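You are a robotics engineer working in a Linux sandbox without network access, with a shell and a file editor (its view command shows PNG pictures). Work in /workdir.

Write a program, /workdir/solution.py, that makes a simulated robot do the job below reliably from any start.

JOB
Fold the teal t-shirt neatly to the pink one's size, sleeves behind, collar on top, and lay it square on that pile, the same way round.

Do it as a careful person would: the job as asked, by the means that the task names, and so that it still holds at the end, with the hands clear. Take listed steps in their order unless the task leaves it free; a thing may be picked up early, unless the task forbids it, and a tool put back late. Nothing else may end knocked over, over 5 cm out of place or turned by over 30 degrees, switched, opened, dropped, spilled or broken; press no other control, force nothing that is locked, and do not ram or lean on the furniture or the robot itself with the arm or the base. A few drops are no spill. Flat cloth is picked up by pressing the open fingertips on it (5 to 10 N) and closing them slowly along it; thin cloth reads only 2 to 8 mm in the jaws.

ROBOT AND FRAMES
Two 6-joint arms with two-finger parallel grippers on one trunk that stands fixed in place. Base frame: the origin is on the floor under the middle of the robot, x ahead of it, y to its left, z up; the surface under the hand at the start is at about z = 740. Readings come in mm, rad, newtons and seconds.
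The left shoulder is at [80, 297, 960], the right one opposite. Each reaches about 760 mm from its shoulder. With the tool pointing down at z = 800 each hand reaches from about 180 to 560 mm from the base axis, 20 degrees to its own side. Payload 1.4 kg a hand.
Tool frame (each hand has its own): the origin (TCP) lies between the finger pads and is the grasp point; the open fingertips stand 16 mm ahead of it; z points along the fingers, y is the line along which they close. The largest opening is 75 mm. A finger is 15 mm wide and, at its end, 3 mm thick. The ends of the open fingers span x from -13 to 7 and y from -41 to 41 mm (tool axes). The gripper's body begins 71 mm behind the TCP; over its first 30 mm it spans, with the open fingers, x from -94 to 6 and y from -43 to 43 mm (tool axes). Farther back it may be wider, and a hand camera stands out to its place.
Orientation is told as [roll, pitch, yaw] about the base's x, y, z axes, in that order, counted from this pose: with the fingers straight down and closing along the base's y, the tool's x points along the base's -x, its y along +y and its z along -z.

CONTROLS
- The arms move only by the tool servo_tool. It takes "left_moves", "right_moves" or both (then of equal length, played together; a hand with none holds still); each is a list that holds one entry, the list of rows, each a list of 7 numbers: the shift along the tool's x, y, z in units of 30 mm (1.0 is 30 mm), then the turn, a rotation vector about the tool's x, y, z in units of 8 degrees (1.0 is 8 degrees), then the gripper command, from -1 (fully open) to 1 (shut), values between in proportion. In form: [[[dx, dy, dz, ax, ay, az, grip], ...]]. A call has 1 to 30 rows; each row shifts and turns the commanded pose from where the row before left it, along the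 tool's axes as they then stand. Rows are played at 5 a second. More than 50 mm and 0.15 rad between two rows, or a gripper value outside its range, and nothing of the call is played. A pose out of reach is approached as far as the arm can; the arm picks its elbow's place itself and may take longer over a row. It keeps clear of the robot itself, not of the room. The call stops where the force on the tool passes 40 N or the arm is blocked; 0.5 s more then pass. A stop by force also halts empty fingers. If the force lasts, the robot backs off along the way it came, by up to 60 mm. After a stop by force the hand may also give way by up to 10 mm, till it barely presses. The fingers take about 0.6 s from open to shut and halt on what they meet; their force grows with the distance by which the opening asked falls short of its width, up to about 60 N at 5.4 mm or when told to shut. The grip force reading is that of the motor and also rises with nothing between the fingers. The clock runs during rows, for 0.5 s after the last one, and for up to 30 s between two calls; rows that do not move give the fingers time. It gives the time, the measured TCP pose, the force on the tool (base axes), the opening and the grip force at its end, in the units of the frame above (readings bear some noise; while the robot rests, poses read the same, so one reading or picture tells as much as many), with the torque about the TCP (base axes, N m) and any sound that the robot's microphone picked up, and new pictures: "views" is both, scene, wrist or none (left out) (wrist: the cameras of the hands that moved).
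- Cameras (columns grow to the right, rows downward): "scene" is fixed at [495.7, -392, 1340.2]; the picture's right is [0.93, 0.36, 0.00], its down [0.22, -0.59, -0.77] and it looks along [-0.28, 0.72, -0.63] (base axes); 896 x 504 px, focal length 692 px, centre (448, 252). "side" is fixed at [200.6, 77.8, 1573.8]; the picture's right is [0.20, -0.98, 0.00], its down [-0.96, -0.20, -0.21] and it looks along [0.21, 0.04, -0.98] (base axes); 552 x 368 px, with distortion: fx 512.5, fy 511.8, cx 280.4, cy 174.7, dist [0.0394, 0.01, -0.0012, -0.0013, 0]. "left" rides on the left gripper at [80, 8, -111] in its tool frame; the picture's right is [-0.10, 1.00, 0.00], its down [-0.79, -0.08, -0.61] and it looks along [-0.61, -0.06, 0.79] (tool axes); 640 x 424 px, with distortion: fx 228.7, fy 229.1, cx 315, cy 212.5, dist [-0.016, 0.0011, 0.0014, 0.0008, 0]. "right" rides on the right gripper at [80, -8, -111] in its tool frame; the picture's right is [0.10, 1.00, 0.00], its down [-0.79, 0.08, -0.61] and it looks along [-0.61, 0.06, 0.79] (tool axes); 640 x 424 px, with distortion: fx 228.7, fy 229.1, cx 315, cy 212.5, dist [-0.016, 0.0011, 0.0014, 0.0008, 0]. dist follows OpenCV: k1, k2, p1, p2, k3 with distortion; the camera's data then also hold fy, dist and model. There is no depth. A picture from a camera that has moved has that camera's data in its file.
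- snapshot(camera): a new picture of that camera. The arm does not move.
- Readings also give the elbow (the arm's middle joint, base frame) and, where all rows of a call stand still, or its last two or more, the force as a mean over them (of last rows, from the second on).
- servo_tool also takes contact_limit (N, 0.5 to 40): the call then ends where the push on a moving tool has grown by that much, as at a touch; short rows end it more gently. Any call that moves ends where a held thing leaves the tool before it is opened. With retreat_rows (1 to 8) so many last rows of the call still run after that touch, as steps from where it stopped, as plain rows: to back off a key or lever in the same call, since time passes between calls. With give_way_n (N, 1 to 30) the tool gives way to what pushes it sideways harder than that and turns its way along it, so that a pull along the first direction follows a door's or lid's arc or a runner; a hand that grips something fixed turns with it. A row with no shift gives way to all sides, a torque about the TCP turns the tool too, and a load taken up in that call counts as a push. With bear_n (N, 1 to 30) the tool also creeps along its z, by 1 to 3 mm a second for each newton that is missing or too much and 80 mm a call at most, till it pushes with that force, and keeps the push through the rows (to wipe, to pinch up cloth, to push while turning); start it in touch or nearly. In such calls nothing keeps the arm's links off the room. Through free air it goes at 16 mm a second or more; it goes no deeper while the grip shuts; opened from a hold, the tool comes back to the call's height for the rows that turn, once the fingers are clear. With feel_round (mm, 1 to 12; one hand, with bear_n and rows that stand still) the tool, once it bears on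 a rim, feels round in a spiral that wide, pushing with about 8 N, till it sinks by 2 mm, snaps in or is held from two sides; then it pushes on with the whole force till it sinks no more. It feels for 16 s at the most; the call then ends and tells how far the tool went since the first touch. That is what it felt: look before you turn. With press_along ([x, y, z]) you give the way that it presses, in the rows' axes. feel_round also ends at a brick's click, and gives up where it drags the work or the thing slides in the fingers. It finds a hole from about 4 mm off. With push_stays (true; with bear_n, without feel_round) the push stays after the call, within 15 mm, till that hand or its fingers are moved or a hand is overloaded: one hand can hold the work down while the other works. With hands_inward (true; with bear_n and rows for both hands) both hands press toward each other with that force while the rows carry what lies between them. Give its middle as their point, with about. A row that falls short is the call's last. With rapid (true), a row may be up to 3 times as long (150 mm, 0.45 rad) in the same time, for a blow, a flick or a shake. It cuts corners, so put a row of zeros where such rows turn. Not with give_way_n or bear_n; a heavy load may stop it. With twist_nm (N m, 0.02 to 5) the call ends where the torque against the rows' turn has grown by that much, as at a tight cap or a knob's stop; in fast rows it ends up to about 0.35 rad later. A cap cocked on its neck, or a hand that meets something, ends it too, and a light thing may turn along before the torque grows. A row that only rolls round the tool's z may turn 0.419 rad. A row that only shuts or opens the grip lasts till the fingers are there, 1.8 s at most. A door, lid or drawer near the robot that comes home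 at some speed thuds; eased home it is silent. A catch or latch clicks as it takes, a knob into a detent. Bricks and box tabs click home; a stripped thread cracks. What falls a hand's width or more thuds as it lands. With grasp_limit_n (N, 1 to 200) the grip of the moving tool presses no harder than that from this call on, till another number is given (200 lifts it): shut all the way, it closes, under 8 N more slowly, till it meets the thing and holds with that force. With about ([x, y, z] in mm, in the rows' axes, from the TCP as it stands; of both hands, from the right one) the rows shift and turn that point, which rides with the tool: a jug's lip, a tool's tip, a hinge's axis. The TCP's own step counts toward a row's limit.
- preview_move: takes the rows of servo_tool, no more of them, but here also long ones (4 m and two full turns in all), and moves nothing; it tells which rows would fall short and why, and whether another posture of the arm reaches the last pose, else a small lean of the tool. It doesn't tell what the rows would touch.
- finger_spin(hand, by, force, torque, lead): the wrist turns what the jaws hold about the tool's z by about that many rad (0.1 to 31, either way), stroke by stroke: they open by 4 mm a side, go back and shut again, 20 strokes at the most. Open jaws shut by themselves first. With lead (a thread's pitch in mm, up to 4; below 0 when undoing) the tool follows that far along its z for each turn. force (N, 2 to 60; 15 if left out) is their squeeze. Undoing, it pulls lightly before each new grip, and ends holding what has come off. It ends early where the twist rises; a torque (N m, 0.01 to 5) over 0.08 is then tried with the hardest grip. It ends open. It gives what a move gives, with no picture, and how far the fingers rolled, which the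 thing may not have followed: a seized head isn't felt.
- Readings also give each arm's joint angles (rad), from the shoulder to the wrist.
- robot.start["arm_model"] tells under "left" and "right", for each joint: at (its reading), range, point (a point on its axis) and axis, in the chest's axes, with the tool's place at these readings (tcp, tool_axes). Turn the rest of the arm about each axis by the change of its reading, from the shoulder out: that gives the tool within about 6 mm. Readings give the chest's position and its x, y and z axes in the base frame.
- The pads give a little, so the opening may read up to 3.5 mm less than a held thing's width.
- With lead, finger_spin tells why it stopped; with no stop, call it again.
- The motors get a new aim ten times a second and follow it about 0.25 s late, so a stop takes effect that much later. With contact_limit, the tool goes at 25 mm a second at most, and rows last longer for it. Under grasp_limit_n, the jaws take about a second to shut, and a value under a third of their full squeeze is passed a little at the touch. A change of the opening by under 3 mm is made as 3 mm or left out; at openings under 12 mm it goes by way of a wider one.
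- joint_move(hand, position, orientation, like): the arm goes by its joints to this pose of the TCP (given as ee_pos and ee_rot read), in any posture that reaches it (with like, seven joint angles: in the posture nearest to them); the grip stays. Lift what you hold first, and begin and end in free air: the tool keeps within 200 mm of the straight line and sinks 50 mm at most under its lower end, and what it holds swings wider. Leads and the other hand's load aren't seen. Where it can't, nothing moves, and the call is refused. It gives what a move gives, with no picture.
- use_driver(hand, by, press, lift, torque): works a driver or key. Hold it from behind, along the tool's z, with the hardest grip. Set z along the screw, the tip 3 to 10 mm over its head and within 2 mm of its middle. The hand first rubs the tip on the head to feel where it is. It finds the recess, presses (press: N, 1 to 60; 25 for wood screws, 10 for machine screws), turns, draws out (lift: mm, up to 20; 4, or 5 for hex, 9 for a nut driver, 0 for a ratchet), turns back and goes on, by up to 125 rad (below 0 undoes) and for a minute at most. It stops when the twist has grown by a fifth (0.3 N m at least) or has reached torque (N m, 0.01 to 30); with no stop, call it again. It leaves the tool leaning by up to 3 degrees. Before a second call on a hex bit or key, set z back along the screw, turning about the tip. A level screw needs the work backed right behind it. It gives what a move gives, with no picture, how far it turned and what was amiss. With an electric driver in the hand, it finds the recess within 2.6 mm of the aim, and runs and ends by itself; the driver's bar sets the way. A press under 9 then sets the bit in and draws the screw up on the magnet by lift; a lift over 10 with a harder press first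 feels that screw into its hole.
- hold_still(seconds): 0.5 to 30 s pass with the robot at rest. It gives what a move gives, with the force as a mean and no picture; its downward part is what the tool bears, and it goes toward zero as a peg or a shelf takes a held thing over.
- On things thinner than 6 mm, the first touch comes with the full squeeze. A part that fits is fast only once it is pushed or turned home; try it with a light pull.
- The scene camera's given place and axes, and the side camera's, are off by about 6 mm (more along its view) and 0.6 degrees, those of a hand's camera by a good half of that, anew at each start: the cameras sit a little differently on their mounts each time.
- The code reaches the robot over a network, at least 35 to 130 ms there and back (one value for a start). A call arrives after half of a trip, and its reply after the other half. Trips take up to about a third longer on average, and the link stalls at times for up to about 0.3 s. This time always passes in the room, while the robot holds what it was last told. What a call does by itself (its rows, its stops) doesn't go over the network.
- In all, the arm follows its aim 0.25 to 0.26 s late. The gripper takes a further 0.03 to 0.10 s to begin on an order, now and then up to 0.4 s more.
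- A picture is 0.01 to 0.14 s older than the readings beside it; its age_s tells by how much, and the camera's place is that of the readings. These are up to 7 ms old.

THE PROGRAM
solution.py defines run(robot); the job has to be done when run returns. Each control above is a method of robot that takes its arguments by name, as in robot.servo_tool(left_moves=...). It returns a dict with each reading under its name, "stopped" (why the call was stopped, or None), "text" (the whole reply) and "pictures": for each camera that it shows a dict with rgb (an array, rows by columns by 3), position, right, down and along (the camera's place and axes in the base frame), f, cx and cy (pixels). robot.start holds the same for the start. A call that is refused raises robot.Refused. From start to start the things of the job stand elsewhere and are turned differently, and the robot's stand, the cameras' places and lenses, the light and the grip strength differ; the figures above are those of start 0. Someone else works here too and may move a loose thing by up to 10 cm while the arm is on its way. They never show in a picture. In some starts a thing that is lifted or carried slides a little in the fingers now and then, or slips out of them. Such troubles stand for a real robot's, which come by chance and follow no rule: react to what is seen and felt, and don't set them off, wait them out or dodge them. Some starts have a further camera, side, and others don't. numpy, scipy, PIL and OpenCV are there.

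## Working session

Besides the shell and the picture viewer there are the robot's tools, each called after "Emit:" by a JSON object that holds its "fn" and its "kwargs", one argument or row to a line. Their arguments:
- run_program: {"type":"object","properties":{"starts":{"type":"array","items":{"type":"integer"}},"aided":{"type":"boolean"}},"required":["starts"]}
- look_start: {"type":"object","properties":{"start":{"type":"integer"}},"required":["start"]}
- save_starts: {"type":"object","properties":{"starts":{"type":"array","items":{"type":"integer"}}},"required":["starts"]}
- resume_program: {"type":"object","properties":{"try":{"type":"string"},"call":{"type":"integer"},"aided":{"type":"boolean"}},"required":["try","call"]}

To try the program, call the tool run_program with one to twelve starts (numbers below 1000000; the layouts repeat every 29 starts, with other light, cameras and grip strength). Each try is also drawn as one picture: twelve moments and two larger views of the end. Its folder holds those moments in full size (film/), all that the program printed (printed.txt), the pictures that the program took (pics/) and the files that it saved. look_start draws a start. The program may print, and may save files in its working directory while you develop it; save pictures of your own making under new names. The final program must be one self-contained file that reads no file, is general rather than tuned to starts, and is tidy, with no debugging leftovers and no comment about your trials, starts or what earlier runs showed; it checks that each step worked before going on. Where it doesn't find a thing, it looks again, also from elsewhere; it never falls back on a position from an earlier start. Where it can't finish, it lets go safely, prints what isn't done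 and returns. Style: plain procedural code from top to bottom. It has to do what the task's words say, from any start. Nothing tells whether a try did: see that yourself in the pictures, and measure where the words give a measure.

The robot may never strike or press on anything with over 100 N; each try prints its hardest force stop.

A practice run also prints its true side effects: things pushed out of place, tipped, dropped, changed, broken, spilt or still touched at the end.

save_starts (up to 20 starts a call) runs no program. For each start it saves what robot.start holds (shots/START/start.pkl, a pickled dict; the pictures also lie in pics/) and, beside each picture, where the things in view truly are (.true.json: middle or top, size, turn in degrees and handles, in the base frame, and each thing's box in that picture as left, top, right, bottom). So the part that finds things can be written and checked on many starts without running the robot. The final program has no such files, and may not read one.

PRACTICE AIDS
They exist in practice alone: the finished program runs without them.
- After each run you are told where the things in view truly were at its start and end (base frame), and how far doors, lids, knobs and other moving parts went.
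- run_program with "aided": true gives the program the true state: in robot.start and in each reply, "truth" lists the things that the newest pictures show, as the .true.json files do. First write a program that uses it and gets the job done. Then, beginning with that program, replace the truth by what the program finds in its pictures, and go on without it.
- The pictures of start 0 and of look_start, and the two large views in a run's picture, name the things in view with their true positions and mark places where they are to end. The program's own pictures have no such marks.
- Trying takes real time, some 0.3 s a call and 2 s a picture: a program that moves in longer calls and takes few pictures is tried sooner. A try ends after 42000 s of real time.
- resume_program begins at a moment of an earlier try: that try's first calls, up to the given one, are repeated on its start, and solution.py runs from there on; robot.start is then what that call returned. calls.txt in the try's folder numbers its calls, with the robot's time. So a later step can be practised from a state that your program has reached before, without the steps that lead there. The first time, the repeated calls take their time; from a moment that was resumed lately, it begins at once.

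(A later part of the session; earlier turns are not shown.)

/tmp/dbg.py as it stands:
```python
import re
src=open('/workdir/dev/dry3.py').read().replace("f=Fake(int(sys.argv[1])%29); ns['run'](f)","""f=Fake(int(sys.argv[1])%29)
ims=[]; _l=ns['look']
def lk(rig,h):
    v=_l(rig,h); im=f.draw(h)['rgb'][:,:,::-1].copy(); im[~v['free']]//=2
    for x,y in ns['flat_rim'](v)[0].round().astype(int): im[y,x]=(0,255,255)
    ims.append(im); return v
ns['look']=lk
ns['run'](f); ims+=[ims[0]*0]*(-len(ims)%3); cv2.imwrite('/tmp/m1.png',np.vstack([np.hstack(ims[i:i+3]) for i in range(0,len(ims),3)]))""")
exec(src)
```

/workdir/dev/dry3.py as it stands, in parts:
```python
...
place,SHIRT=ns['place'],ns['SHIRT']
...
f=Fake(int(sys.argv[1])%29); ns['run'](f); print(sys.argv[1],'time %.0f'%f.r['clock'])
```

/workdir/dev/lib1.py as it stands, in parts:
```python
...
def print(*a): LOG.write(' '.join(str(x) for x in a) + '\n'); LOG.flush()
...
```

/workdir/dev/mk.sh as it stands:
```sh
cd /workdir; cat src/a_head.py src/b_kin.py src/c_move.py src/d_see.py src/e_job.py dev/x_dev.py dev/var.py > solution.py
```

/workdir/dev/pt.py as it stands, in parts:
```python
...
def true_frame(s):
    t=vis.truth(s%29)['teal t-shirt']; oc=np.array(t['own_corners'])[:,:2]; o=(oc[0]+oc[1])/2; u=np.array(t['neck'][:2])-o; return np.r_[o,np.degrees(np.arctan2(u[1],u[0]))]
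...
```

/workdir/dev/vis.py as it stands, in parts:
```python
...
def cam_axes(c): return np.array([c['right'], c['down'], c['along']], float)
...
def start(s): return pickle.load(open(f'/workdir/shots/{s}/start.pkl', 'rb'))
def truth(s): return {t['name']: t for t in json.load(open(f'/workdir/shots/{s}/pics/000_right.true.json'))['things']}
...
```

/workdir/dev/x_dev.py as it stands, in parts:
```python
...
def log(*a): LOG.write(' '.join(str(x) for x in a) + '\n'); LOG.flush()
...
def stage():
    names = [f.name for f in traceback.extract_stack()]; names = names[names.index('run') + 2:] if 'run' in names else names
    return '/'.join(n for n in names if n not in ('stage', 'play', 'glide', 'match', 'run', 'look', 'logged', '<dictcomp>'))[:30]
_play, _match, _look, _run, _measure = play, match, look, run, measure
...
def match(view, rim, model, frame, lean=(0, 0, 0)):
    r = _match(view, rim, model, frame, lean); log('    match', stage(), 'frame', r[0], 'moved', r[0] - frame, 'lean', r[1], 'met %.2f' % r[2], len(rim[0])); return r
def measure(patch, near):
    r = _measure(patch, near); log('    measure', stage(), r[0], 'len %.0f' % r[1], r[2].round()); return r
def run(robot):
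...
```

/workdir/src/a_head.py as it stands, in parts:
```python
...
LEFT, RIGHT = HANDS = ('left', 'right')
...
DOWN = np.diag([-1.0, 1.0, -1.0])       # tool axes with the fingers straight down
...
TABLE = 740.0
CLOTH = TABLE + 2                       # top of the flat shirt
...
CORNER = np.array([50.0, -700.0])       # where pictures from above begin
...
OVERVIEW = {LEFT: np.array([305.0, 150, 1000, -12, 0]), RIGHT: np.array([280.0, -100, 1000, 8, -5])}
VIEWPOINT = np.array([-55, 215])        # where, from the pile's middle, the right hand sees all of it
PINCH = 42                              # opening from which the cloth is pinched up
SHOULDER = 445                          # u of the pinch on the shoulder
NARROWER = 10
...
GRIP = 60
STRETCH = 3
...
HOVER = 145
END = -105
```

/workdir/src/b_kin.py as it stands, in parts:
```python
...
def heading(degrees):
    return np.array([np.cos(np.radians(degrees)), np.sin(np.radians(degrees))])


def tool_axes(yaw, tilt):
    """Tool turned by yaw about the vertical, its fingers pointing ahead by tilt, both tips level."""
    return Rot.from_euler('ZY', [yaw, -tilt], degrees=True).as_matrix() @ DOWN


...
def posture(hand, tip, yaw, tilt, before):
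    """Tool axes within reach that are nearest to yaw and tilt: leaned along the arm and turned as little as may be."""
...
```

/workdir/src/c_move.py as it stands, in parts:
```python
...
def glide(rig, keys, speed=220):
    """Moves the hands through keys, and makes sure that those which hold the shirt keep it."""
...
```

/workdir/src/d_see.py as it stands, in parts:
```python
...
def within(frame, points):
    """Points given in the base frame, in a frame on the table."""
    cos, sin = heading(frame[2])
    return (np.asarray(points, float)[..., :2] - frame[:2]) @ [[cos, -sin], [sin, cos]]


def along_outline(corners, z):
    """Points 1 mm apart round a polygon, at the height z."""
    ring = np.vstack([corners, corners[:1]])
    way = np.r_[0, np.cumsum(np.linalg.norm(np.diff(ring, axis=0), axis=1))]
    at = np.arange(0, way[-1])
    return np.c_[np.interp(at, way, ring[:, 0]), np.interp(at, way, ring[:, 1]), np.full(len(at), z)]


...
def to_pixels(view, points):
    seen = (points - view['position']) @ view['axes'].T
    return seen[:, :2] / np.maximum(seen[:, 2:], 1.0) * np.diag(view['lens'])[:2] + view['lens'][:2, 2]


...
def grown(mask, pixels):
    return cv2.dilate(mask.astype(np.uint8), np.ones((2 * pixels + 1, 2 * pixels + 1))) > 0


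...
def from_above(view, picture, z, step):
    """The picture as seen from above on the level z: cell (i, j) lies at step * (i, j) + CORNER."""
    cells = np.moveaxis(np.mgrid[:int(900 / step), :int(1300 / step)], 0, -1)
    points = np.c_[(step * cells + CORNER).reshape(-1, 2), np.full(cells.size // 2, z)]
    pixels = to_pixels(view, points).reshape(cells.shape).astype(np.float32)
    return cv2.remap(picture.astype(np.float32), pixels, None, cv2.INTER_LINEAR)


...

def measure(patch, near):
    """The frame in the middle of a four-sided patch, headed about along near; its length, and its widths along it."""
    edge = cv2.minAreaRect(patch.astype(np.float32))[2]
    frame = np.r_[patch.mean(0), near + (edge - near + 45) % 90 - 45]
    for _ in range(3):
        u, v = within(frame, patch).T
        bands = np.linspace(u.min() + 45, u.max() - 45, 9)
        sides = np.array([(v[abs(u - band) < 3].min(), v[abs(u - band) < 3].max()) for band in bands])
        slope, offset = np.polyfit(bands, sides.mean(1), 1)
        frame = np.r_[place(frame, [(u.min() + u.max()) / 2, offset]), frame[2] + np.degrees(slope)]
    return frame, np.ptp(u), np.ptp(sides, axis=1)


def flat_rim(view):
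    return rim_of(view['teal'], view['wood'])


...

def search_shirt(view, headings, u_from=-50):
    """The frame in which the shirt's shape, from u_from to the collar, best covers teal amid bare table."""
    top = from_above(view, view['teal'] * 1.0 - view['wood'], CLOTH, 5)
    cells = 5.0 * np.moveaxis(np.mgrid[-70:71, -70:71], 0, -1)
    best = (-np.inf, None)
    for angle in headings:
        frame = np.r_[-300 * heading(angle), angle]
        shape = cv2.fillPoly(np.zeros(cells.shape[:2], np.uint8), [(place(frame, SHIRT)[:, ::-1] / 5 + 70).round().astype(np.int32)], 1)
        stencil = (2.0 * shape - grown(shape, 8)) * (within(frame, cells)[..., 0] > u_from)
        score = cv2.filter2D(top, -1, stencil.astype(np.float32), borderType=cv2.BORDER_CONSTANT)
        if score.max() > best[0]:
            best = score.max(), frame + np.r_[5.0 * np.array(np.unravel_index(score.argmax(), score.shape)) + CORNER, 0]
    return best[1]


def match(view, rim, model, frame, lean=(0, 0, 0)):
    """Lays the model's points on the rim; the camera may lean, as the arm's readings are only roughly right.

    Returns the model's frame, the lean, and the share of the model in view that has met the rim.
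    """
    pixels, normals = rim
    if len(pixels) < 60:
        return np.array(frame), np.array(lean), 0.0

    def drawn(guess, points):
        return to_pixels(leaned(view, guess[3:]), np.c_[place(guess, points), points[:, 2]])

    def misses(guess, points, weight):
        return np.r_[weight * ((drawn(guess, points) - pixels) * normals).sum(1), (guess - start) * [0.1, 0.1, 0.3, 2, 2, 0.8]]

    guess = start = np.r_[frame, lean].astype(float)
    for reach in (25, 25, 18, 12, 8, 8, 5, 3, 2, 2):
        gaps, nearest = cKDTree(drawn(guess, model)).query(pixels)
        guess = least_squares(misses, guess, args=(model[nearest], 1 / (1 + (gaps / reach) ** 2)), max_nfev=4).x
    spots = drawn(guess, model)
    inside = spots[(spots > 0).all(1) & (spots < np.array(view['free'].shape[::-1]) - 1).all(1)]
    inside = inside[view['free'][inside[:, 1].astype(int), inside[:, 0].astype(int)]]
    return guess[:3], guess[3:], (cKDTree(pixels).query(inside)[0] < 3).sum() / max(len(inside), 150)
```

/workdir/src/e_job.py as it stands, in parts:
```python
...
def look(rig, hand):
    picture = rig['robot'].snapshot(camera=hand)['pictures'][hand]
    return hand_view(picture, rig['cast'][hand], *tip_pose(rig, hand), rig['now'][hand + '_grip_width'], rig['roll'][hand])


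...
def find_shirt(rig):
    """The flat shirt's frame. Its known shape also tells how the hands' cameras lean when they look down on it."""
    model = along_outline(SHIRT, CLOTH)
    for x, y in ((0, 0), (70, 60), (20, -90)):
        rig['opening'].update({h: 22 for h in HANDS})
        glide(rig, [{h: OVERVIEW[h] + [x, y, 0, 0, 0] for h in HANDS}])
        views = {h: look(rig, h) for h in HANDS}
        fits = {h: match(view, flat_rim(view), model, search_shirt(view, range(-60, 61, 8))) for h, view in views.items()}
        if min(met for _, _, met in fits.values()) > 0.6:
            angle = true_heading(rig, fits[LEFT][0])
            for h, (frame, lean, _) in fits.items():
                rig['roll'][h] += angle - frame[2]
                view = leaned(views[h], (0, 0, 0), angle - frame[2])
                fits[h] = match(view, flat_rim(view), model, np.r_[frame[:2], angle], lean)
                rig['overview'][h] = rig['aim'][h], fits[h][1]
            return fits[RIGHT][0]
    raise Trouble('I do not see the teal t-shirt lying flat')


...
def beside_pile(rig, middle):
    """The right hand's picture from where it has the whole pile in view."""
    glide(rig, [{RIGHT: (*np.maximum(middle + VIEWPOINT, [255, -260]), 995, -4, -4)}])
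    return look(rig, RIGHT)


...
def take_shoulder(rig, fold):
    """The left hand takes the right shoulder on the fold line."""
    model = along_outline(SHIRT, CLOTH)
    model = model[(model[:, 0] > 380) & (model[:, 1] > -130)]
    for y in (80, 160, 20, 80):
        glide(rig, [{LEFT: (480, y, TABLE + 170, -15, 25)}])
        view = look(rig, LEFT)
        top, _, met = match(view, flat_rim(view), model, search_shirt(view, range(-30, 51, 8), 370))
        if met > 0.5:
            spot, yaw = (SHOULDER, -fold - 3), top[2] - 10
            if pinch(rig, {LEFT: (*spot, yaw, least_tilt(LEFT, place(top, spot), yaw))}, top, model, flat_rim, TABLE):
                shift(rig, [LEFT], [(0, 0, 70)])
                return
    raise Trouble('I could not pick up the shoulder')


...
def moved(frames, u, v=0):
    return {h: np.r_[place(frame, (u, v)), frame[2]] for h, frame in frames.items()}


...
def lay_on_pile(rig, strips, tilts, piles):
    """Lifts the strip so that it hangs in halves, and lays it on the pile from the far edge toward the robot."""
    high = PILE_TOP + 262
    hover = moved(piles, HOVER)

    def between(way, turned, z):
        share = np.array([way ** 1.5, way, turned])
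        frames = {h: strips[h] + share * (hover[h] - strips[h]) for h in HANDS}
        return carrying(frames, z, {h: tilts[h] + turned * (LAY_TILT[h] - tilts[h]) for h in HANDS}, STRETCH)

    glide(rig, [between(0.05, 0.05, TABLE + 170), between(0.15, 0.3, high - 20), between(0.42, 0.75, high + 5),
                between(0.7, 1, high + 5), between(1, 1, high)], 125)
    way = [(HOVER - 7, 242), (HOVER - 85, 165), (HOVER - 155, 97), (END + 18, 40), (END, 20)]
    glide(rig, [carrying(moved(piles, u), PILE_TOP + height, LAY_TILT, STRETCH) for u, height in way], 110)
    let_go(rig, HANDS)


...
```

View /tmp/m1.png

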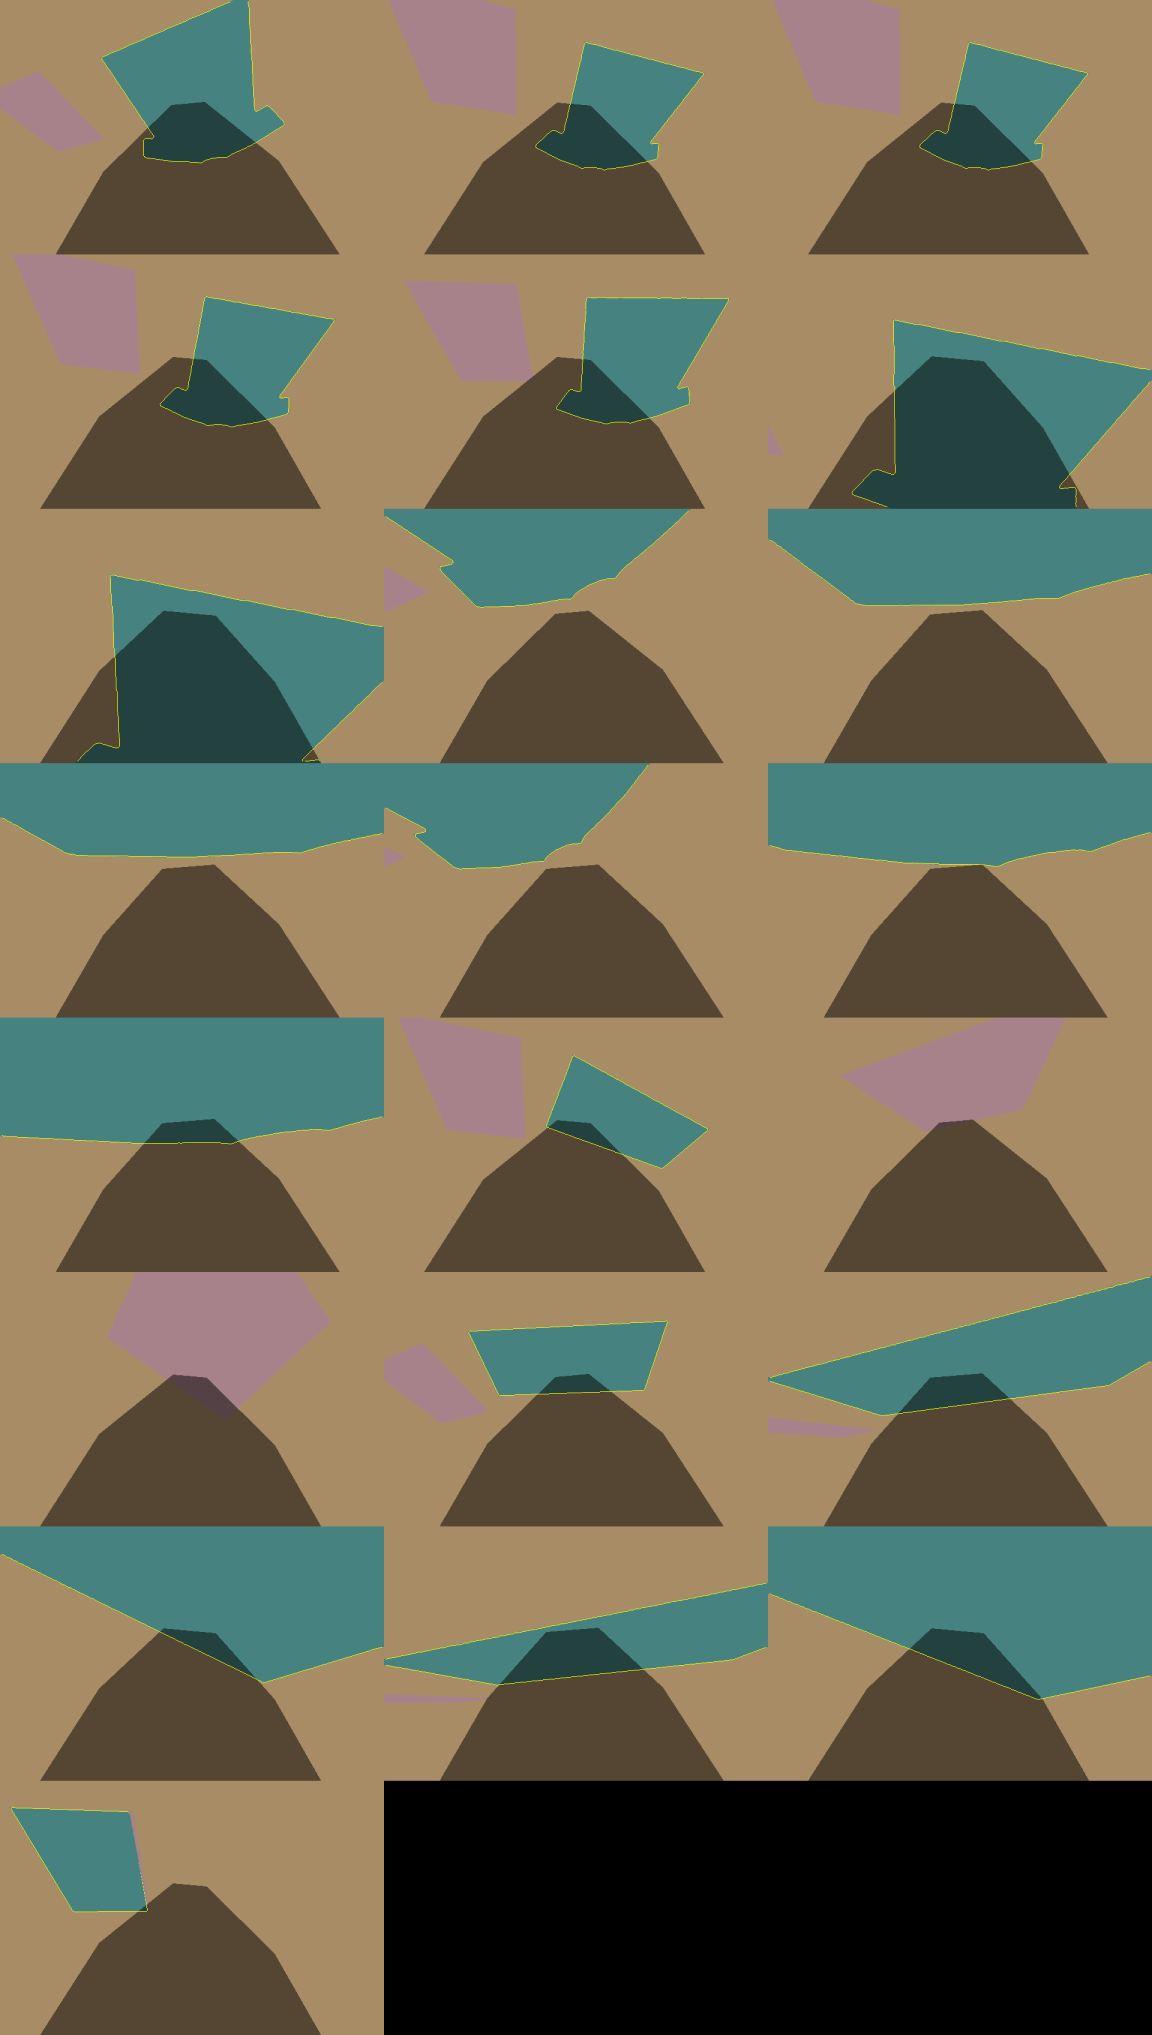

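```bash
cd /workdir; python3 - <<'EOF'
p='src/d_see.py'; s=open(p).read()
a=s.index('def search_shirt('); b=s.index('def match(')
s=s[:a]+s[b:]+'''

def search_shirt(view, model, headings):
    """The best match of the flat shirt's outline, or of a model that is the upper part of it, anywhere in view."""
    top = from_above(view, view['teal'] * 1.0 - view['wood'], CLOTH, 5)
    cells = 5.0 * np.moveaxis(np.mgrid[-70:71, -70:71], 0, -1)
    rim, fits = flat_rim(view), []
    for angle in headings:
        frame = np.r_[-300 * heading(angle), angle]
        shape = cv2.fillPoly(np.zeros(cells.shape[:2], np.uint8), [(place(frame, SHIRT)[:, ::-1] / 5 + 70).round().astype(np.int32)], 1)
        stencil = (2.0 * shape - grown(shape, 8)) * (within(frame, cells)[..., 0] > model[:, 0].min() - 40)
        score = cv2.filter2D(top, -1, stencil.astype(np.float32), borderType=cv2.BORDER_CONSTANT)
        frame[:2] += 5.0 * np.array(np.unravel_index(score.argmax(), score.shape)) + CORNER
        fits.append(match(view, rim, model, frame))
    return max(fits, key=lambda fit: fit[2])
'''
open(p,'w').write(s)
p='src/e_job.py'; s=open(p).read()
s=s.replace("fits = {h: match(view, flat_rim(view), model, search_shirt(view, range(-60, 61, 8))) for h, view in views.items()}","fits = {h: search_shirt(view, model, range(-40, 41, 10)) for h, view in views.items()}")
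s=s.replace("""        glide(rig, [{LEFT: (480, y, TABLE + 170, -15, 25)}])
        view = look(rig, LEFT)
        top, _, met = match(view, flat_rim(view), model, search_shirt(view, range(-30, 51, 8), 370))
        if met > 0.5:""","""        glide(rig, [{LEFT: (480, y, TABLE + 220, 0, 12)}])
        top, _, met = search_shirt(look(rig, LEFT), model, range(-21, 43, 7))
        if met > 0.6:""")
s=s.replace("for y in (80, 160, 20, 80):","for y in (100, 170, 40, 100):")
open(p,'w').write(s)
p='dev/x_dev.py'; s=open(p).read()
s=s.replace("r = _match(view, rim, model, frame, lean); log(","r = _match(view, rim, model, frame, lean)\n    if 'search' in [f.name[:6] for f in traceback.extract_stack()]: return r\n    log(")
s=s.replace("def measure(patch, near):","_search = search_shirt\ndef search_shirt(*a):\n    r = _search(*a); log('    search', stage(), r[0], 'lean', r[1], 'met %.2f' % r[2]); return r\ndef measure(patch, near):")
open(p,'w').write(s)
EOF
bash dev/mk.sh; cd /tmp/dry; for s in $(seq 0 28); do python3 /workdir/dev/dry3.py $s 2>&1 | cut -c1-170; done
```

```text
beyond the far, left, near and right edge: [ 3. -2. -0.  2.]
0 time 89
beyond the far, left, near and right edge: [ 2. -2. -0.  2.]
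1 time 88
beyond the far, left, near and right edge: [ 2. -2. -0.  2.]
2 time 88
beyond the far, left, near and right edge: [ 3. -1. -0.  2.]
3 time 90
beyond the far, left, near and right edge: [ 3. -2. -0.  2.]
4 time 89
beyond the far, left, near and right edge: [ 3. -1. -0.  2.]
5 time 90
beyond the far, left, near and right edge: [ 3. -1. -0.  2.]
6 time 90
beyond the far, left, near and right edge: [ 2. -2. -0.  2.]
7 time 89
8 lay_strip/servo_tool         rows 27 gap 172@12 margin {'l': 0.06, 'r': 0.03} body {'l': 99, 'r': 71} wall 414 lean {'l': 27, 'r': 0} <<<
8 take_middle/pinch/bear/servo_t rows 11 gap 39@0 margin {'l': 0.19, 'r': 0.24} body {'l': -2, 'r': 135} wall 281 lean {'l': 36, 'r': 23} <<<
8 take_middle/pinch/set_fingers/ rows 2 gap 57@0 margin {'l': 0.19, 'r': 0.39} body {'l': -2, 'r': 135} wall 281 lean {'l': 36, 'r': 23} <<<
beyond the far, left, near and right edge: [ 2. -1. -0.  2.]
8 time 90
beyond the far, left, near and right edge: [ 3. -2. -0.  2.]
9 time 89
beyond the far, left, near and right edge: [ 2. -1. -0.  3.]
10 time 88
beyond the far, left, near and right edge: [ 2. -2. -0.  2.]
11 time 89
12 lay_on_pile/servo_tool       rows 17 gap 52@10 margin {'l': 0.07, 'r': 0.06} body {'l': -5, 'r': -5} wall 183 lean {'l': 33, 'r': 10} <<<
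12 lay_on_pile/let_go/set_fingers rows 2 gap 52@0 margin {'l': 0.83, 'r': 0.52} body {'l': -5, 'r': -5} wall 112 lean {'l': 33, 'r': 10} <<<
12 lay_on_pile/let_go/shift/servo rows 4 gap 52@0 margin {'l': 0.69, 'r': 0.45} body {'l': -5, 'r': -5} wall 137 lean {'l': 33, 'r': 10} <<<
beyond the far, left, near and right edge: [ 2. -2.  0.  2.]
12 time 89
Not done: I do not see the whole of the pink t-shirt
13 time 7
beyond the far, left, near and right edge: [ 1. -1.  0.  4.]
14 time 89
beyond the far, left, near and right edge: [ 2. -2. -1.  2.]
15 time 91
16 lay_on_pile/servo_tool       rows 17 gap 52@13 margin {'l': 0.08, 'r': 0.05} body {'l': -4, 'r': -3} wall 177 lean {'l': 33, 'r': 10} <<<
16 lay_on_pile/let_go/set_fingers rows 2 gap 52@0 margin {'l': 0.67, 'r': 0.58} body {'l': -4, 'r': -3} wall 101 lean {'l': 33, 'r': 10} <<<
16 lay_on_pile/let_go/shift/servo rows 4 gap 52@1 margin {'l': 0.51, 'r': 0.45} body {'l': -4, 'r': -3} wall 123 lean {'l': 33, 'r': 10} <<<
beyond the far, left, near and right edge: [ 2. -0. -0.  2.]
16 time 89
beyond the far, left, near and right edge: [ 3. -0. -1.  2.]
17 time 92
18 lay_strip/servo_tool         rows 27 gap 172@12 margin {'l': 0.06, 'r': 0.04} body {'l': 99, 'r': 68} wall 411 lean {'l': 27, 'r': 0} <<<
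18 take_middle/pinch/bear/servo_t rows 11 gap 37@0 margin {'l': 0.21, 'r': 0.22} body {'l': -3, 'r': 135} wall 279 lean {'l': 35, 'r': 22} <<<
18 take_middle/pinch/set_fingers/ rows 2 gap 54@0 margin {'l': 0.21, 'r': 0.37} body {'l': -3, 'r': 135} wall 279 lean {'l': 35, 'r': 22} <<<
beyond the far, left, near and right edge: [ 2. -1. -0.  3.]
18 time 89
19 take_middle/pinch/bear/servo_t rows 11 gap 33@0 margin {'l': 0.24, 'r': 0.21} body {'l': -1, 'r': 136} wall 277 lean {'l': 34, 'r': 21} <<<
19 take_middle/pinch/set_fingers/ rows 2 gap 50@0 margin {'l': 0.24, 'r': 0.35} body {'l': -1, 'r': 136} wall 277 lean {'l': 34, 'r': 21} <<<
beyond the far, left, near and right edge: [ 3. -0. -0.  2.]
19 time 89
beyond the far, left, near and right edge: [ 2. -2. -0.  2.]
20 time 90
beyond the far, left, near and right edge: [ 1. -3. -0.  2.]
21 time 88
beyond the far, left, near and right edge: [ 1. -1. -0.  3.]
22 time 88
beyond the far, left, near and right edge: [ 3. -2. -1.  2.]
23 time 89
beyond the far, left, near and right edge: [ 2. -1. -0.  2.]
24 time 89
25 lay_on_pile/servo_tool       rows 1 gap 110@0 margin {'l': -0.22, 'r': 0.15} body {'l': 99, 'r': 99} wall 137 lean {'l': 102, 'r': 33} <<<
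25 lay_on_pile/servo_tool       rows 19 gap 64@18 margin {'l': -0.04, 'r': 0.03} body {'l': 99, 'r': 99} wall 153 lean {'l': 38, 'r': 10} <<<
beyond the far, left, near and right edge: [ 3. -2. -1.  2.]
25 time 92
beyond the far, left, near and right edge: [ 2. -3.  0.  2.]
26 time 87
beyond the far, left, near and right edge: [ 2. -1. -0.  2.]
27 time 90
Not done: I do not see the whole of the pink t-shirt
28 time 7
```

```bash
cd /workdir; cat > /tmp/t.py <<'EOF'
exec(open('/workdir/dev/pt.py').read())
out=[]
for s in range(29):
    T=vis.truth(s); p=T['folded pink t-shirt']; f=np.r_[p['centre'][:2],(p['yaw']+180)%180-90]
    hl=place(f,(145,63)); nl=place(f,(-105,63)); nr=place(f,(-105,-63))
    out.append((np.hypot(hl[0]-60,hl[1]-300),s,f,hl,nl,nr,true_frame(s)))
for o in sorted(out,key=lambda o:o[0]): print('%.0f'%o[0],*o[1:])
EOF
python3 /tmp/t.py; grep -n "C over\|C lay\|!!" runs/009_start25/log.txt runs/009_start12/log.txt
```

```text
658 12 [ 310. -289.    0.] [ 455. -226.] [ 205. -226.] [ 205. -352.] [187.  95.   0.]
677 16 [ 312. -311.    0.] [ 457. -248.] [ 207. -248.] [ 207. -374.] [220.5 116.5   0.1]
681 22 [ 335. -330.    9.] [ 468.4 -245.1] [ 221.4 -284.2] [ 241.1 -408.6] [224.5 160.5  -5.2]
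687 14 [ 374. -306.    9.] [ 507.4 -221.1] [ 260.4 -260.2] [ 280.1 -384.6] [212.5 158.   -1.7]
687 26 [ 360. -336.   14.] [ 485.5 -239.8] [ 242.9 -300.3] [ 273.4 -422.5] [187.  95.   0.]
689 19 [ 335. -276.  -10.] [ 488.7 -239.1] [ 242.5 -195.7] [ 220.7 -319.8] [187.  95.   0.]
690 24 [ 334. -294.   -5.] [ 483.9 -243.9] [ 234.9 -222.1] [ 223.9 -347.6] [175.5 119.5   0.3]
690 18 [ 388. -283.    5.] [ 527.  -207.6] [ 277.9 -229.4] [ 288.9 -354.9] [230.  205.5  -4.7]
699 11 [ 379. -293.    2.] [ 521.7 -225. ] [ 271.9 -233.7] [ 276.3 -359.6] [202.5 155.   -0.5]
699 0 [ 334. -323.    0.] [ 479. -260.] [ 229. -260.] [ 229. -386.] [229.5 116.5   1.2]
705 15 [ 359. -287.   -7.] [ 510.6 -242.1] [ 262.5 -211.7] [ 247.1 -336.7] [174.5 183.5   0.1]
709 8 [ 404. -269.   -2.] [ 551.1 -211.1] [ 301.3 -202.4] [ 296.9 -328.3] [246.5 204.   -0.5]
711 2 [ 348. -340.    4.] [ 488.3 -267. ] [ 238.9 -284.5] [ 247.7 -410.2] [216.  155.   -3.6]
712 1 [ 324. -346.    0.] [ 469. -283.] [ 219. -283.] [ 219. -409.] [172.5 121.5   1.2]
719 21 [ 396. -340.   12.] [ 524.7 -248.2] [ 280.2 -300.2] [ 306.4 -423.5] [187.  95.   0.]
720 6 [ 360. -296.  -10.] [ 513.7 -259.1] [ 267.5 -215.7] [ 245.7 -339.8] [191.5 156.   -4.2]
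728 10 [ 405. -330.    8.] [ 539.8 -247.4] [ 292.3 -282.2] [ 309.8 -407. ] [179.5 138.   -1.8]
729 5 [ 339. -323.  -10.] [ 492.7 -286.1] [ 246.5 -242.7] [ 224.7 -366.8] [187.  95.   0.]
729 23 [ 420. -300.    3.] [ 561.5 -229.5] [ 311.8 -242.6] [ 318.4 -368.4] [213.5 118.5   0.1]
736 4 [ 391. -301.   -7.] [ 542.6 -256.1] [ 294.5 -225.7] [ 279.1 -350.7] [181.5 133.5   0.5]
742 3 [ 388. -301.  -10.] [ 541.7 -264.1] [ 295.5 -220.7] [ 273.7 -344.8] [192. 172.   3.]
745 9 [ 391. -296.  -12.] [ 545.9 -264.5] [ 301.4 -212.5] [ 275.2 -335.8] [226.  114.    4.3]
748 28 [ 460. -272.   -1.] [ 606.1 -211.5] [ 356.1 -207.2] [ 353.9 -333.2] [232.5 181.   -0.5]
752 7 [ 391. -349.    1.] [ 534.9 -283.5] [ 284.9 -287.8] [ 287.1 -413.8] [175.  122.5   1.8]
768 27 [ 463. -305.    1.] [ 606.9 -239.5] [ 356.9 -243.8] [ 359.1 -369.8] [285. 167.   0.]
770 20 [ 441. -340.    4.] [ 581.3 -267. ] [ 331.9 -284.5] [ 340.7 -410.2] [227.5 147.5  -1.7]
771 13 [ 500. -288.    6.] [ 637.6 -210.2] [ 389.  -236.3] [ 402.2 -361.6] [213.5 180.5   1. ]
784 17 [ 433. -314.  -11.] [ 587.4 -279.8] [ 342.  -232.1] [ 317.9 -355.8] [213.5 137.5  -1.4]
792 25 [ 442. -330.   -7.] [ 593.6 -285.1] [ 345.5 -254.7] [ 330.1 -379.7] [264.5 149.   -3.7]
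runs/009_start25/log.txt:37: 21 C over    t=53.0 l [350.3 167.8 778.2] [ -0. -29. -40.] F [0. 1. 2.] w 41.6 0.0 
runs/009_start25/log.txt:38: 21 C over    t=53.0 r [523.2 135.3 783. ] [  4. -36.  13.] F [ 6.  5. -0.] w 42.1 0.1 
runs/009_start25/log.txt:48:   !! right hand out of reach, approached as far as the arm can: row 8 (row 8: the arm can't take that pose from this posture; short by 21.0 mm and 0.0 rad)
runs/009_start25/log.txt:51: 27 C over    t=79.5 l [ 572.5 -257.7 1041.7] [  77.  -58. -144.] F [-3.  1. -1.] w 2.9 51.5 
runs/009_start25/log.txt:52: 27 C over    t=79.5 r [ 554.5 -431.5 1044.8] [ 25. -13. -77.] F [1. 1. 1.] w 3.1 20.0 
runs/009_start25/log.txt:53: 28 C over    t=80.3 l [ 572.5 -257.7 1041.7] [  77.  -58. -144.] F [-3.  2.  0.] w 2.9 51.6 
runs/009_start25/log.txt:54: 28 C over    t=80.3 r [ 554.6 -431.6 1044.5] [ 24. -13. -77.] F [-2.  1. -0.] w 3.1 19.8 
runs/009_start25/log.txt:56: 30 C lay     t=83.8 l [ 430.9 -242.9  884. ] [  17.  -44. -102.] F [-6.  8. -3.] w 2.9 51.9 
runs/009_start25/log.txt:57: 30 C lay     t=83.8 r [ 407.3 -414.   876.1] [  1.   0. -68.] F [2. 0. 0.] w 3.1 20.0 
runs/009_start25/log.txt:59: 32 C lay     t=86.2 l [ 349.3 -236.9  810.3] [  4. -34. -94.] F [ 3. -5.  3.] w 2.9 52.0 
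runs/009_start25/log.txt:60: 32 C lay     t=86.2 r [ 323.3 -408.4  801.7] [  0.   0. -67.] F [ 4.  1. -1.] w 3.1 20.1 
runs/009_start25/log.txt:65:   !! left hand out of reach, approached as far as the arm can: row 1 (row 1: the arm can't take that pose from this posture; short by 0.0 mm and 0.087 rad)
runs/009_start12/log.txt:37: 21 C over    t=47.8 l [324.8 138.4 781.3] [  0. -29. -40.] F [-0.  1.  1.] w 41.7 0.0 
runs/009_start12/log.txt:38: 21 C over    t=47.8 r [482.  109.  777.4] [ -0. -28.  20.] F [-0.  0.  1.] w 42.0 0.0 
runs/009_start12/log.txt:49: 27 C over    t=73.1 l [ 431.3 -213.2 1047.1] [ 15. -55. -96.] F [-2.  1. -1.] w 3.6 60.0 
runs/009_start12/log.txt:50: 27 C over    t=73.1 r [ 432.  -362.2 1049. ] [ 13.  -9. -61.] F [-1.  2. -1.] w 3.9 59.9 
runs/009_start12/log.txt:53: 29 C lay     t=76.3 l [ 282.9 -221.8  880.5] [ -0. -31. -85.] F [ 3. -8.  1.] w 3.6 59.9 
runs/009_start12/log.txt:54: 29 C lay     t=76.3 r [ 280.6 -368.4  876.7] [  0.   1. -61.] F [2. 3. 0.] w 3.9 60.3 
runs/009_start12/log.txt:56: 31 C lay     t=78.6 l [ 201.3 -218.4  815.1] [ -0. -29. -85.] F [ 1. -5.  2.] w 3.6 60.3 
runs/009_start12/log.txt:57: 31 C lay     t=78.6 r [ 200.3 -364.7  802.7] [  1.   1. -61.] F [2. 4. 3.] w 3.9 59.8 
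runs/009_start12/log.txt:64:   !! left hand out of reach, approached as far as the arm can: row 1 (row 1: the arm would meet the robot's body; short by 8.0 mm and 0.052 rad)
```

```bash
cd /tmp/dry; sed -i "s/ns\['flat_rim'\](v)/ns['pile_rim'](v)/" /tmp/dbg.py; python3 /tmp/dbg.py 13 v; grep measure log.txt; python3 -c "
import cv2; im=cv2.imread('/tmp/m1.png'); cv2.imwrite('/tmp/m1.png',cv2.resize(im,None,fx=.6,fy=.6,interpolation=cv2.INTER_AREA))"
```

```text
13 find_shirt/servo_tool        rows 5 gap 113@4 margin {'l': 0.03, 'r': 0.06} body {'l': 99, 'r': 99} wall 348 lean {'l': 1, 'r': 4} 
13 measure_pile/spot_pile/overvie rows 2 gap 113@0 margin {'r': 0.06} body {'r': 99} wall 313 lean {'r': 4} 
13 measure_pile/beside_pile/servo rows 5 gap 110@0 margin {'r': 0.05} body {'r': 99} wall 313 lean {'r': 16} 
13 measure_pile/beside_pile/servo rows 2 gap 143@1 margin {'r': 0.09} body {'r': 99} wall 313 lean {'r': 16} 
13 measure_pile/beside_pile/servo rows 2 gap 143@0 margin {'r': 0.06} body {'r': 99} wall 313 lean {'r': 16} 
13 measure_pile/beside_pile/servo rows 2 gap 143@1 margin {'r': 0.05} body {'r': 99} wall 313 lean {'r': 16} 
Not done: I do not see the whole of the pink t-shirt
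13 time 7
  4 measure_pile/spot_pile/overvie t=2.6 r [ 280. -100. 1000.] [ 4. -1.  8.] F [0. 0. 0.] w 22.0 0.0 
  6 measure_pile/beside_pile   t=4.2 r [445.9 -72.5 995. ] [ 11. -12.  -5.] F [0. 0. 0.] w 22.0 0.0 
    match measure_pile frame [214.3 181.1   0.9] moved [ 0.6  0.2 -0.1] lean [ 0.1 -0.2 -0.6] met 1.00 595
    measure measure_pile/measure [ 509.6 -283.8    2. ] len 240 [186. 204. 216. 216. 216. 216. 216. 216. 218.]
  8 measure_pile/beside_pile   t=5.2 r [454.6 -68.8 995. ] [ 11. -12.  -5.] F [0. 0. 0.] w 22.0 0.0 
    match measure_pile frame [214.3 180.9   1. ] moved [ 0.6  0.  -0.1] lean [ 0.1 -0.2 -0.6] met 1.00 594
    measure measure_pile/measure [ 514.7 -283.2    0.5] len 233 [180. 198. 214. 216. 216. 216. 218. 218. 218.]
 10 measure_pile/beside_pile   t=6.2 r [459.7 -68.2 995. ] [ 11. -12.  -5.] F [0. 0. 0.] w 22.0 0.0 
    match measure_pile frame [214.3 180.9   1. ] moved [ 0.5  0.  -0.1] lean [ 0.1 -0.2 -0.8] met 1.00 593
    measure measure_pile/measure [ 517.5 -282.1    0.4] len 227 [182. 200. 214. 218. 218. 218. 216. 216. 216.]
 12 measure_pile/beside_pile   t=7.2 r [462.5 -67.1 995. ] [ 11. -12.  -5.] F [0. 0. 0.] w 22.0 0.0 
    match measure_pile frame [214.2 181.1   1. ] moved [ 0.4  0.2 -0.1] lean [ 0.1 -0.2 -1. ] met 1.00 592
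    measure measure_pile/measure [ 518.9 -281.6    0.2] len 226 [180. 196. 214. 218. 218. 218. 218. 218. 216.]
```

View /tmp/m1.png

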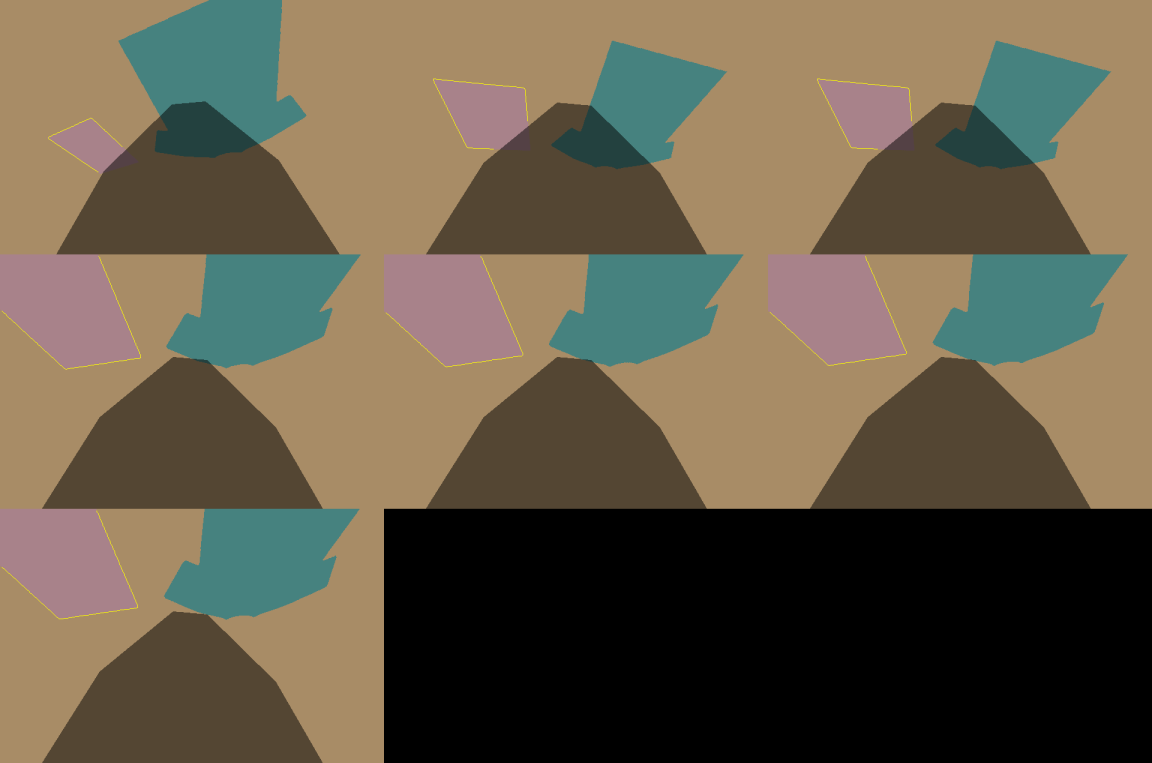

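```bash
cd /workdir; python3 - <<'EOF'
p='src/e_job.py'; s=open(p).read()
s=s.replace("(*np.maximum(middle + VIEWPOINT, [255, -260]), 995, -4, -4)","(max(0.6 * middle[0] + 70, 250), middle[1] + 215, 995, -4, -4)")
s=s.replace("""    hover = moved(piles, HOVER)
""","""    ahead = next(u for u in range(HOVER, -200, -3) if np.hypot(*(place(piles[LEFT], (u, GRIP)) - [60, 300])) < REACH)
    hover = moved(piles, ahead)
""")
s=s.replace("way = [(HOVER - 7, 242), (HOVER - 85, 165), (HOVER - 155, 97), (END + 18, 40), (END, 20)]","way = [(min(ahead, HOVER - 7), 242), (HOVER - 85, 165), (HOVER - 155, 97), (END + 18, 40), (END, 20)]")
open(p,'w').write(s)
p='src/a_head.py'; s=open(p).read()
s=s.replace("VIEWPOINT = np.array([-55, 215])        # where, from the pile's middle, the right hand sees all of it\n","")
s=s.replace("END = -105","END = -105\nREACH = 776")
open(p,'w').write(s)
EOF
cat > dev/var.py <<'EOF'
VAR = {
 12: dict(GRIP=60), 16: dict(GRIP=52), 25: dict(GRIP=60), 13: dict(GRIP=72),
 19: dict(GRIP=60, NARROWER=0), 21: dict(GRIP=52, STRETCH=8), 5: dict(GRIP=72, STRETCH=8),
 8: dict(GRIP=60, STRETCH=8), 3: dict(GRIP=60, NARROWER=16), 28: dict(GRIP=60, STRETCH=-2),
}
EOF
bash dev/mk.sh; cd /tmp/dry; for s in 12 16 25 13 19 21 5 8 3 28 17 27 20 1 7; do python3 /workdir/dev/dry3.py $s 2>&1 | cut -c1-170;  grep -c "measure measure_pile" log.txt; done
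```

```text
12 lay_on_pile/servo_tool       rows 17 gap 53@10 margin {'l': 0.06, 'r': 0.06} body {'l': -5, 'r': -5} wall 183 lean {'l': 33, 'r': 10} <<<
12 lay_on_pile/let_go/set_fingers rows 2 gap 53@0 margin {'l': 0.83, 'r': 0.53} body {'l': -5, 'r': -5} wall 112 lean {'l': 33, 'r': 10} <<<
12 lay_on_pile/let_go/shift/servo rows 4 gap 53@0 margin {'l': 0.69, 'r': 0.45} body {'l': -5, 'r': -5} wall 137 lean {'l': 33, 'r': 10} <<<
beyond the far, left, near and right edge: [ 2. -2. -0.  2.]
12 time 89
2
16 take_middle/pinch/servo_tool rows 4 gap 10@2 margin {'l': 0.52, 'r': 0.12} body {'l': 31, 'r': 99} wall 332 lean {'l': 31, 'r': 18} <<<
16 take_middle/pinch/servo_tool rows 3 gap 11@0 margin {'l': 0.5, 'r': 0.27} body {'l': 31, 'r': 99} wall 274 lean {'l': 31, 'r': 18} <<<
16 lay_on_pile/servo_tool       rows 17 gap 38@12 margin {'l': 0.07, 'r': 0.04} body {'l': -3, 'r': -2} wall 175 lean {'l': 33, 'r': 10} <<<
16 lay_on_pile/let_go/set_fingers rows 2 gap 38@0 margin {'l': 0.6, 'r': 0.57} body {'l': -3, 'r': -2} wall 97 lean {'l': 33, 'r': 10} <<<
16 lay_on_pile/let_go/shift/servo rows 4 gap 38@0 margin {'l': 0.43, 'r': 0.45} body {'l': -3, 'r': -2} wall 118 lean {'l': 33, 'r': 10} <<<
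beyond the far, left, near and right edge: [ 2.  0. -0.  4.]
16 time 89
2
Not done: I do not see the whole of the pink t-shirt
25 time 7
4
Not done: I do not see the whole of the pink t-shirt
13 time 7
4
19 take_middle/pinch/bear/servo_t rows 11 gap 33@0 margin {'l': 0.24, 'r': 0.21} body {'l': -1, 'r': 136} wall 277 lean {'l': 34, 'r': 21} <<<
19 take_middle/pinch/set_fingers/ rows 2 gap 50@0 margin {'l': 0.24, 'r': 0.35} body {'l': -1, 'r': 136} wall 277 lean {'l': 34, 'r': 21} <<<
beyond the far, left, near and right edge: [ 3. -1.  0.  2.]
19 time 89
1
Not done: I do not see the whole of the pink t-shirt
21 time 7
4
5 take_middle/pinch/bear/servo_t rows 11 gap 48@0 margin {'l': 0.32, 'r': 0.24} body {'l': -7, 'r': 154} wall 263 lean {'l': 31, 'r': 18} <<<
5 take_middle/pinch/set_fingers/ rows 2 gap 64@0 margin {'l': 0.32, 'r': 0.37} body {'l': -7, 'r': 154} wall 263 lean {'l': 31, 'r': 18} <<<
5 take_middle/shift/servo_tool rows 4 gap 42@1 margin {'l': 0.37, 'r': 0.25} body {'l': -1, 'r': 99} wall 303 lean {'l': 26, 'r': 18} <<<
beyond the far, left, near and right edge: [ 3. -2.  0.  2.]
5 time 89
1
Not done: I do not see the whole of the pink t-shirt
8 time 7
4
Not done: I do not see the whole of the pink t-shirt
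3 time 7
4
Not done: I do not see the whole of the pink t-shirt
28 time 7
4
Not done: I do not see the whole of the pink t-shirt
17 time 7
4
Not done: I do not see the whole of the pink t-shirt
27 time 7
4
Not done: I do not see the whole of the pink t-shirt
20 time 7
4
beyond the far, left, near and right edge: [ 4. -2.  0.  2.]
1 time 89
2
Not done: I do not see the whole of the pink t-shirt
7 time 7
4
```

```bash
cd /workdir; cat > /tmp/t.py <<'EOF'
exec(open('/workdir/dev/pt.py').read())
import itertools
d=vis.start(0); c0=d['pictures']['right']; R0=Rot.from_euler('xyz',d['right_ee_rot']).as_matrix()@DOWN
M=vis.cam_axes(c0)@R0; off=R0.T@(np.array(c0['position'])-d['right_ee_pos'])-[0,0,16]
lens=np.array([[c0['f'],0,c0['cx']],[0,c0['f'],c0['cy']],[0,0,1]])
v0=dict(position=off,axes=M,lens=lens)
ends=[(x,y*(11+7),4) for x in (-17,11) for y in (-1,1)]; body=[(x,y*54,z) for x in (-96,10) for y in (-1,1) for z in (-75,-117)]
hull=cv2.convexHull(to_pixels(v0,np.array(ends+body,float)).astype(np.float32))
piles=[]
for s in range(29):
    p=vis.truth(s)['folded pink t-shirt']; piles.append(np.r_[p['centre'][:2],(p['yaw']+180)%180-90])
out=along_outline(np.array([(-118,-103),(118,-105),(118,105),(-118,103)],float),771)[::30]
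from functools import lru_cache
def margin(f,tip,yaw):
    R=posture(RIGHT,tip,yaw,-4,tool_axes(yaw,-4)); v=dict(position=tip+R@off,axes=M@R.T,lens=lens)
    px=to_pixels(v,np.c_[place(f,out),out[:,2]])
    return min(px.min(),(np.array([639,423])-px).min(),min(-cv2.pointPolygonTest(hull,(float(x),float(y)),True) for x,y in px))
res=[]
P=[piles[i] for i in (12,16,1,26,21,7,8,13,25,17,28,19)]
for a,b,lat,yaw,z in itertools.product((0.7,0.85),(255,275),(215,245,275),(-4,6,16),(995,1030)):
    m=[margin(f,np.array([b+a*(f[0]-310),f[1]+lat,z]),yaw) for f in P]; res.append((min(m),a,b,lat,yaw,z,np.round(m)))
for r in sorted(res,key=lambda r:-r[0])[:10]: print(*r)
EOF
time python3 /tmp/t.py
```

```text
1.1830765895479005 0.7 255 215 -4 1030 [13. 15. 18.  3. 14. 18. 13.  1. 13. 14.  4.  2.]
-9.798615292300022 0.7 255 215 -4 995 [ -1.  -1.  -2.  -4.  -8. -10.  -5.  -1.  -8.  -7.  -4.  -3.]
-10.915301279296955 0.7 275 215 -4 995 [  7.   7.   6.   5.   6.   5.  -2.   1.   6.   8. -11.   7.]
-29.296773182192396 0.85 255 215 -4 1030 [ 13.  15.  19.  -2.   6.  10. -26. -29.  -1.  -1.  12.  -1.]
-29.810415978815513 0.85 255 215 -4 995 [ -1.  -1.  -2.  -1.   3.   2.   2. -30.   6.   7. -13.  -2.]
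-31.8699620955648 0.7 255 245 -4 995 [  9.   9.   8.   7.   3.   5. -21. -19.   1.   1. -32.  -3.]
-32.412457171418225 0.7 275 215 -4 1030 [-32.   2. -19. -11.   2.   5. -31. -22.  -1.  -3.  11. -18.]
-36.9478924753131 0.7 255 215 6 995 [-15. -15. -11.  13.   6.   9. -13. -16.   7.  -1. -24. -37.]
-48.89952862175335 0.85 275 215 -4 995 [  7.   7.   7.   8.  12.  10. -13. -49.   6.   2. -30.   2.]
-53.17635331173642 0.7 255 245 -4 1030 [-19. -17. -11. -32. -20. -18. -53. -45. -24. -26.  -1. -35.]
real	0m12.032s
user	0m11.292s
sys	0m0.903s
```

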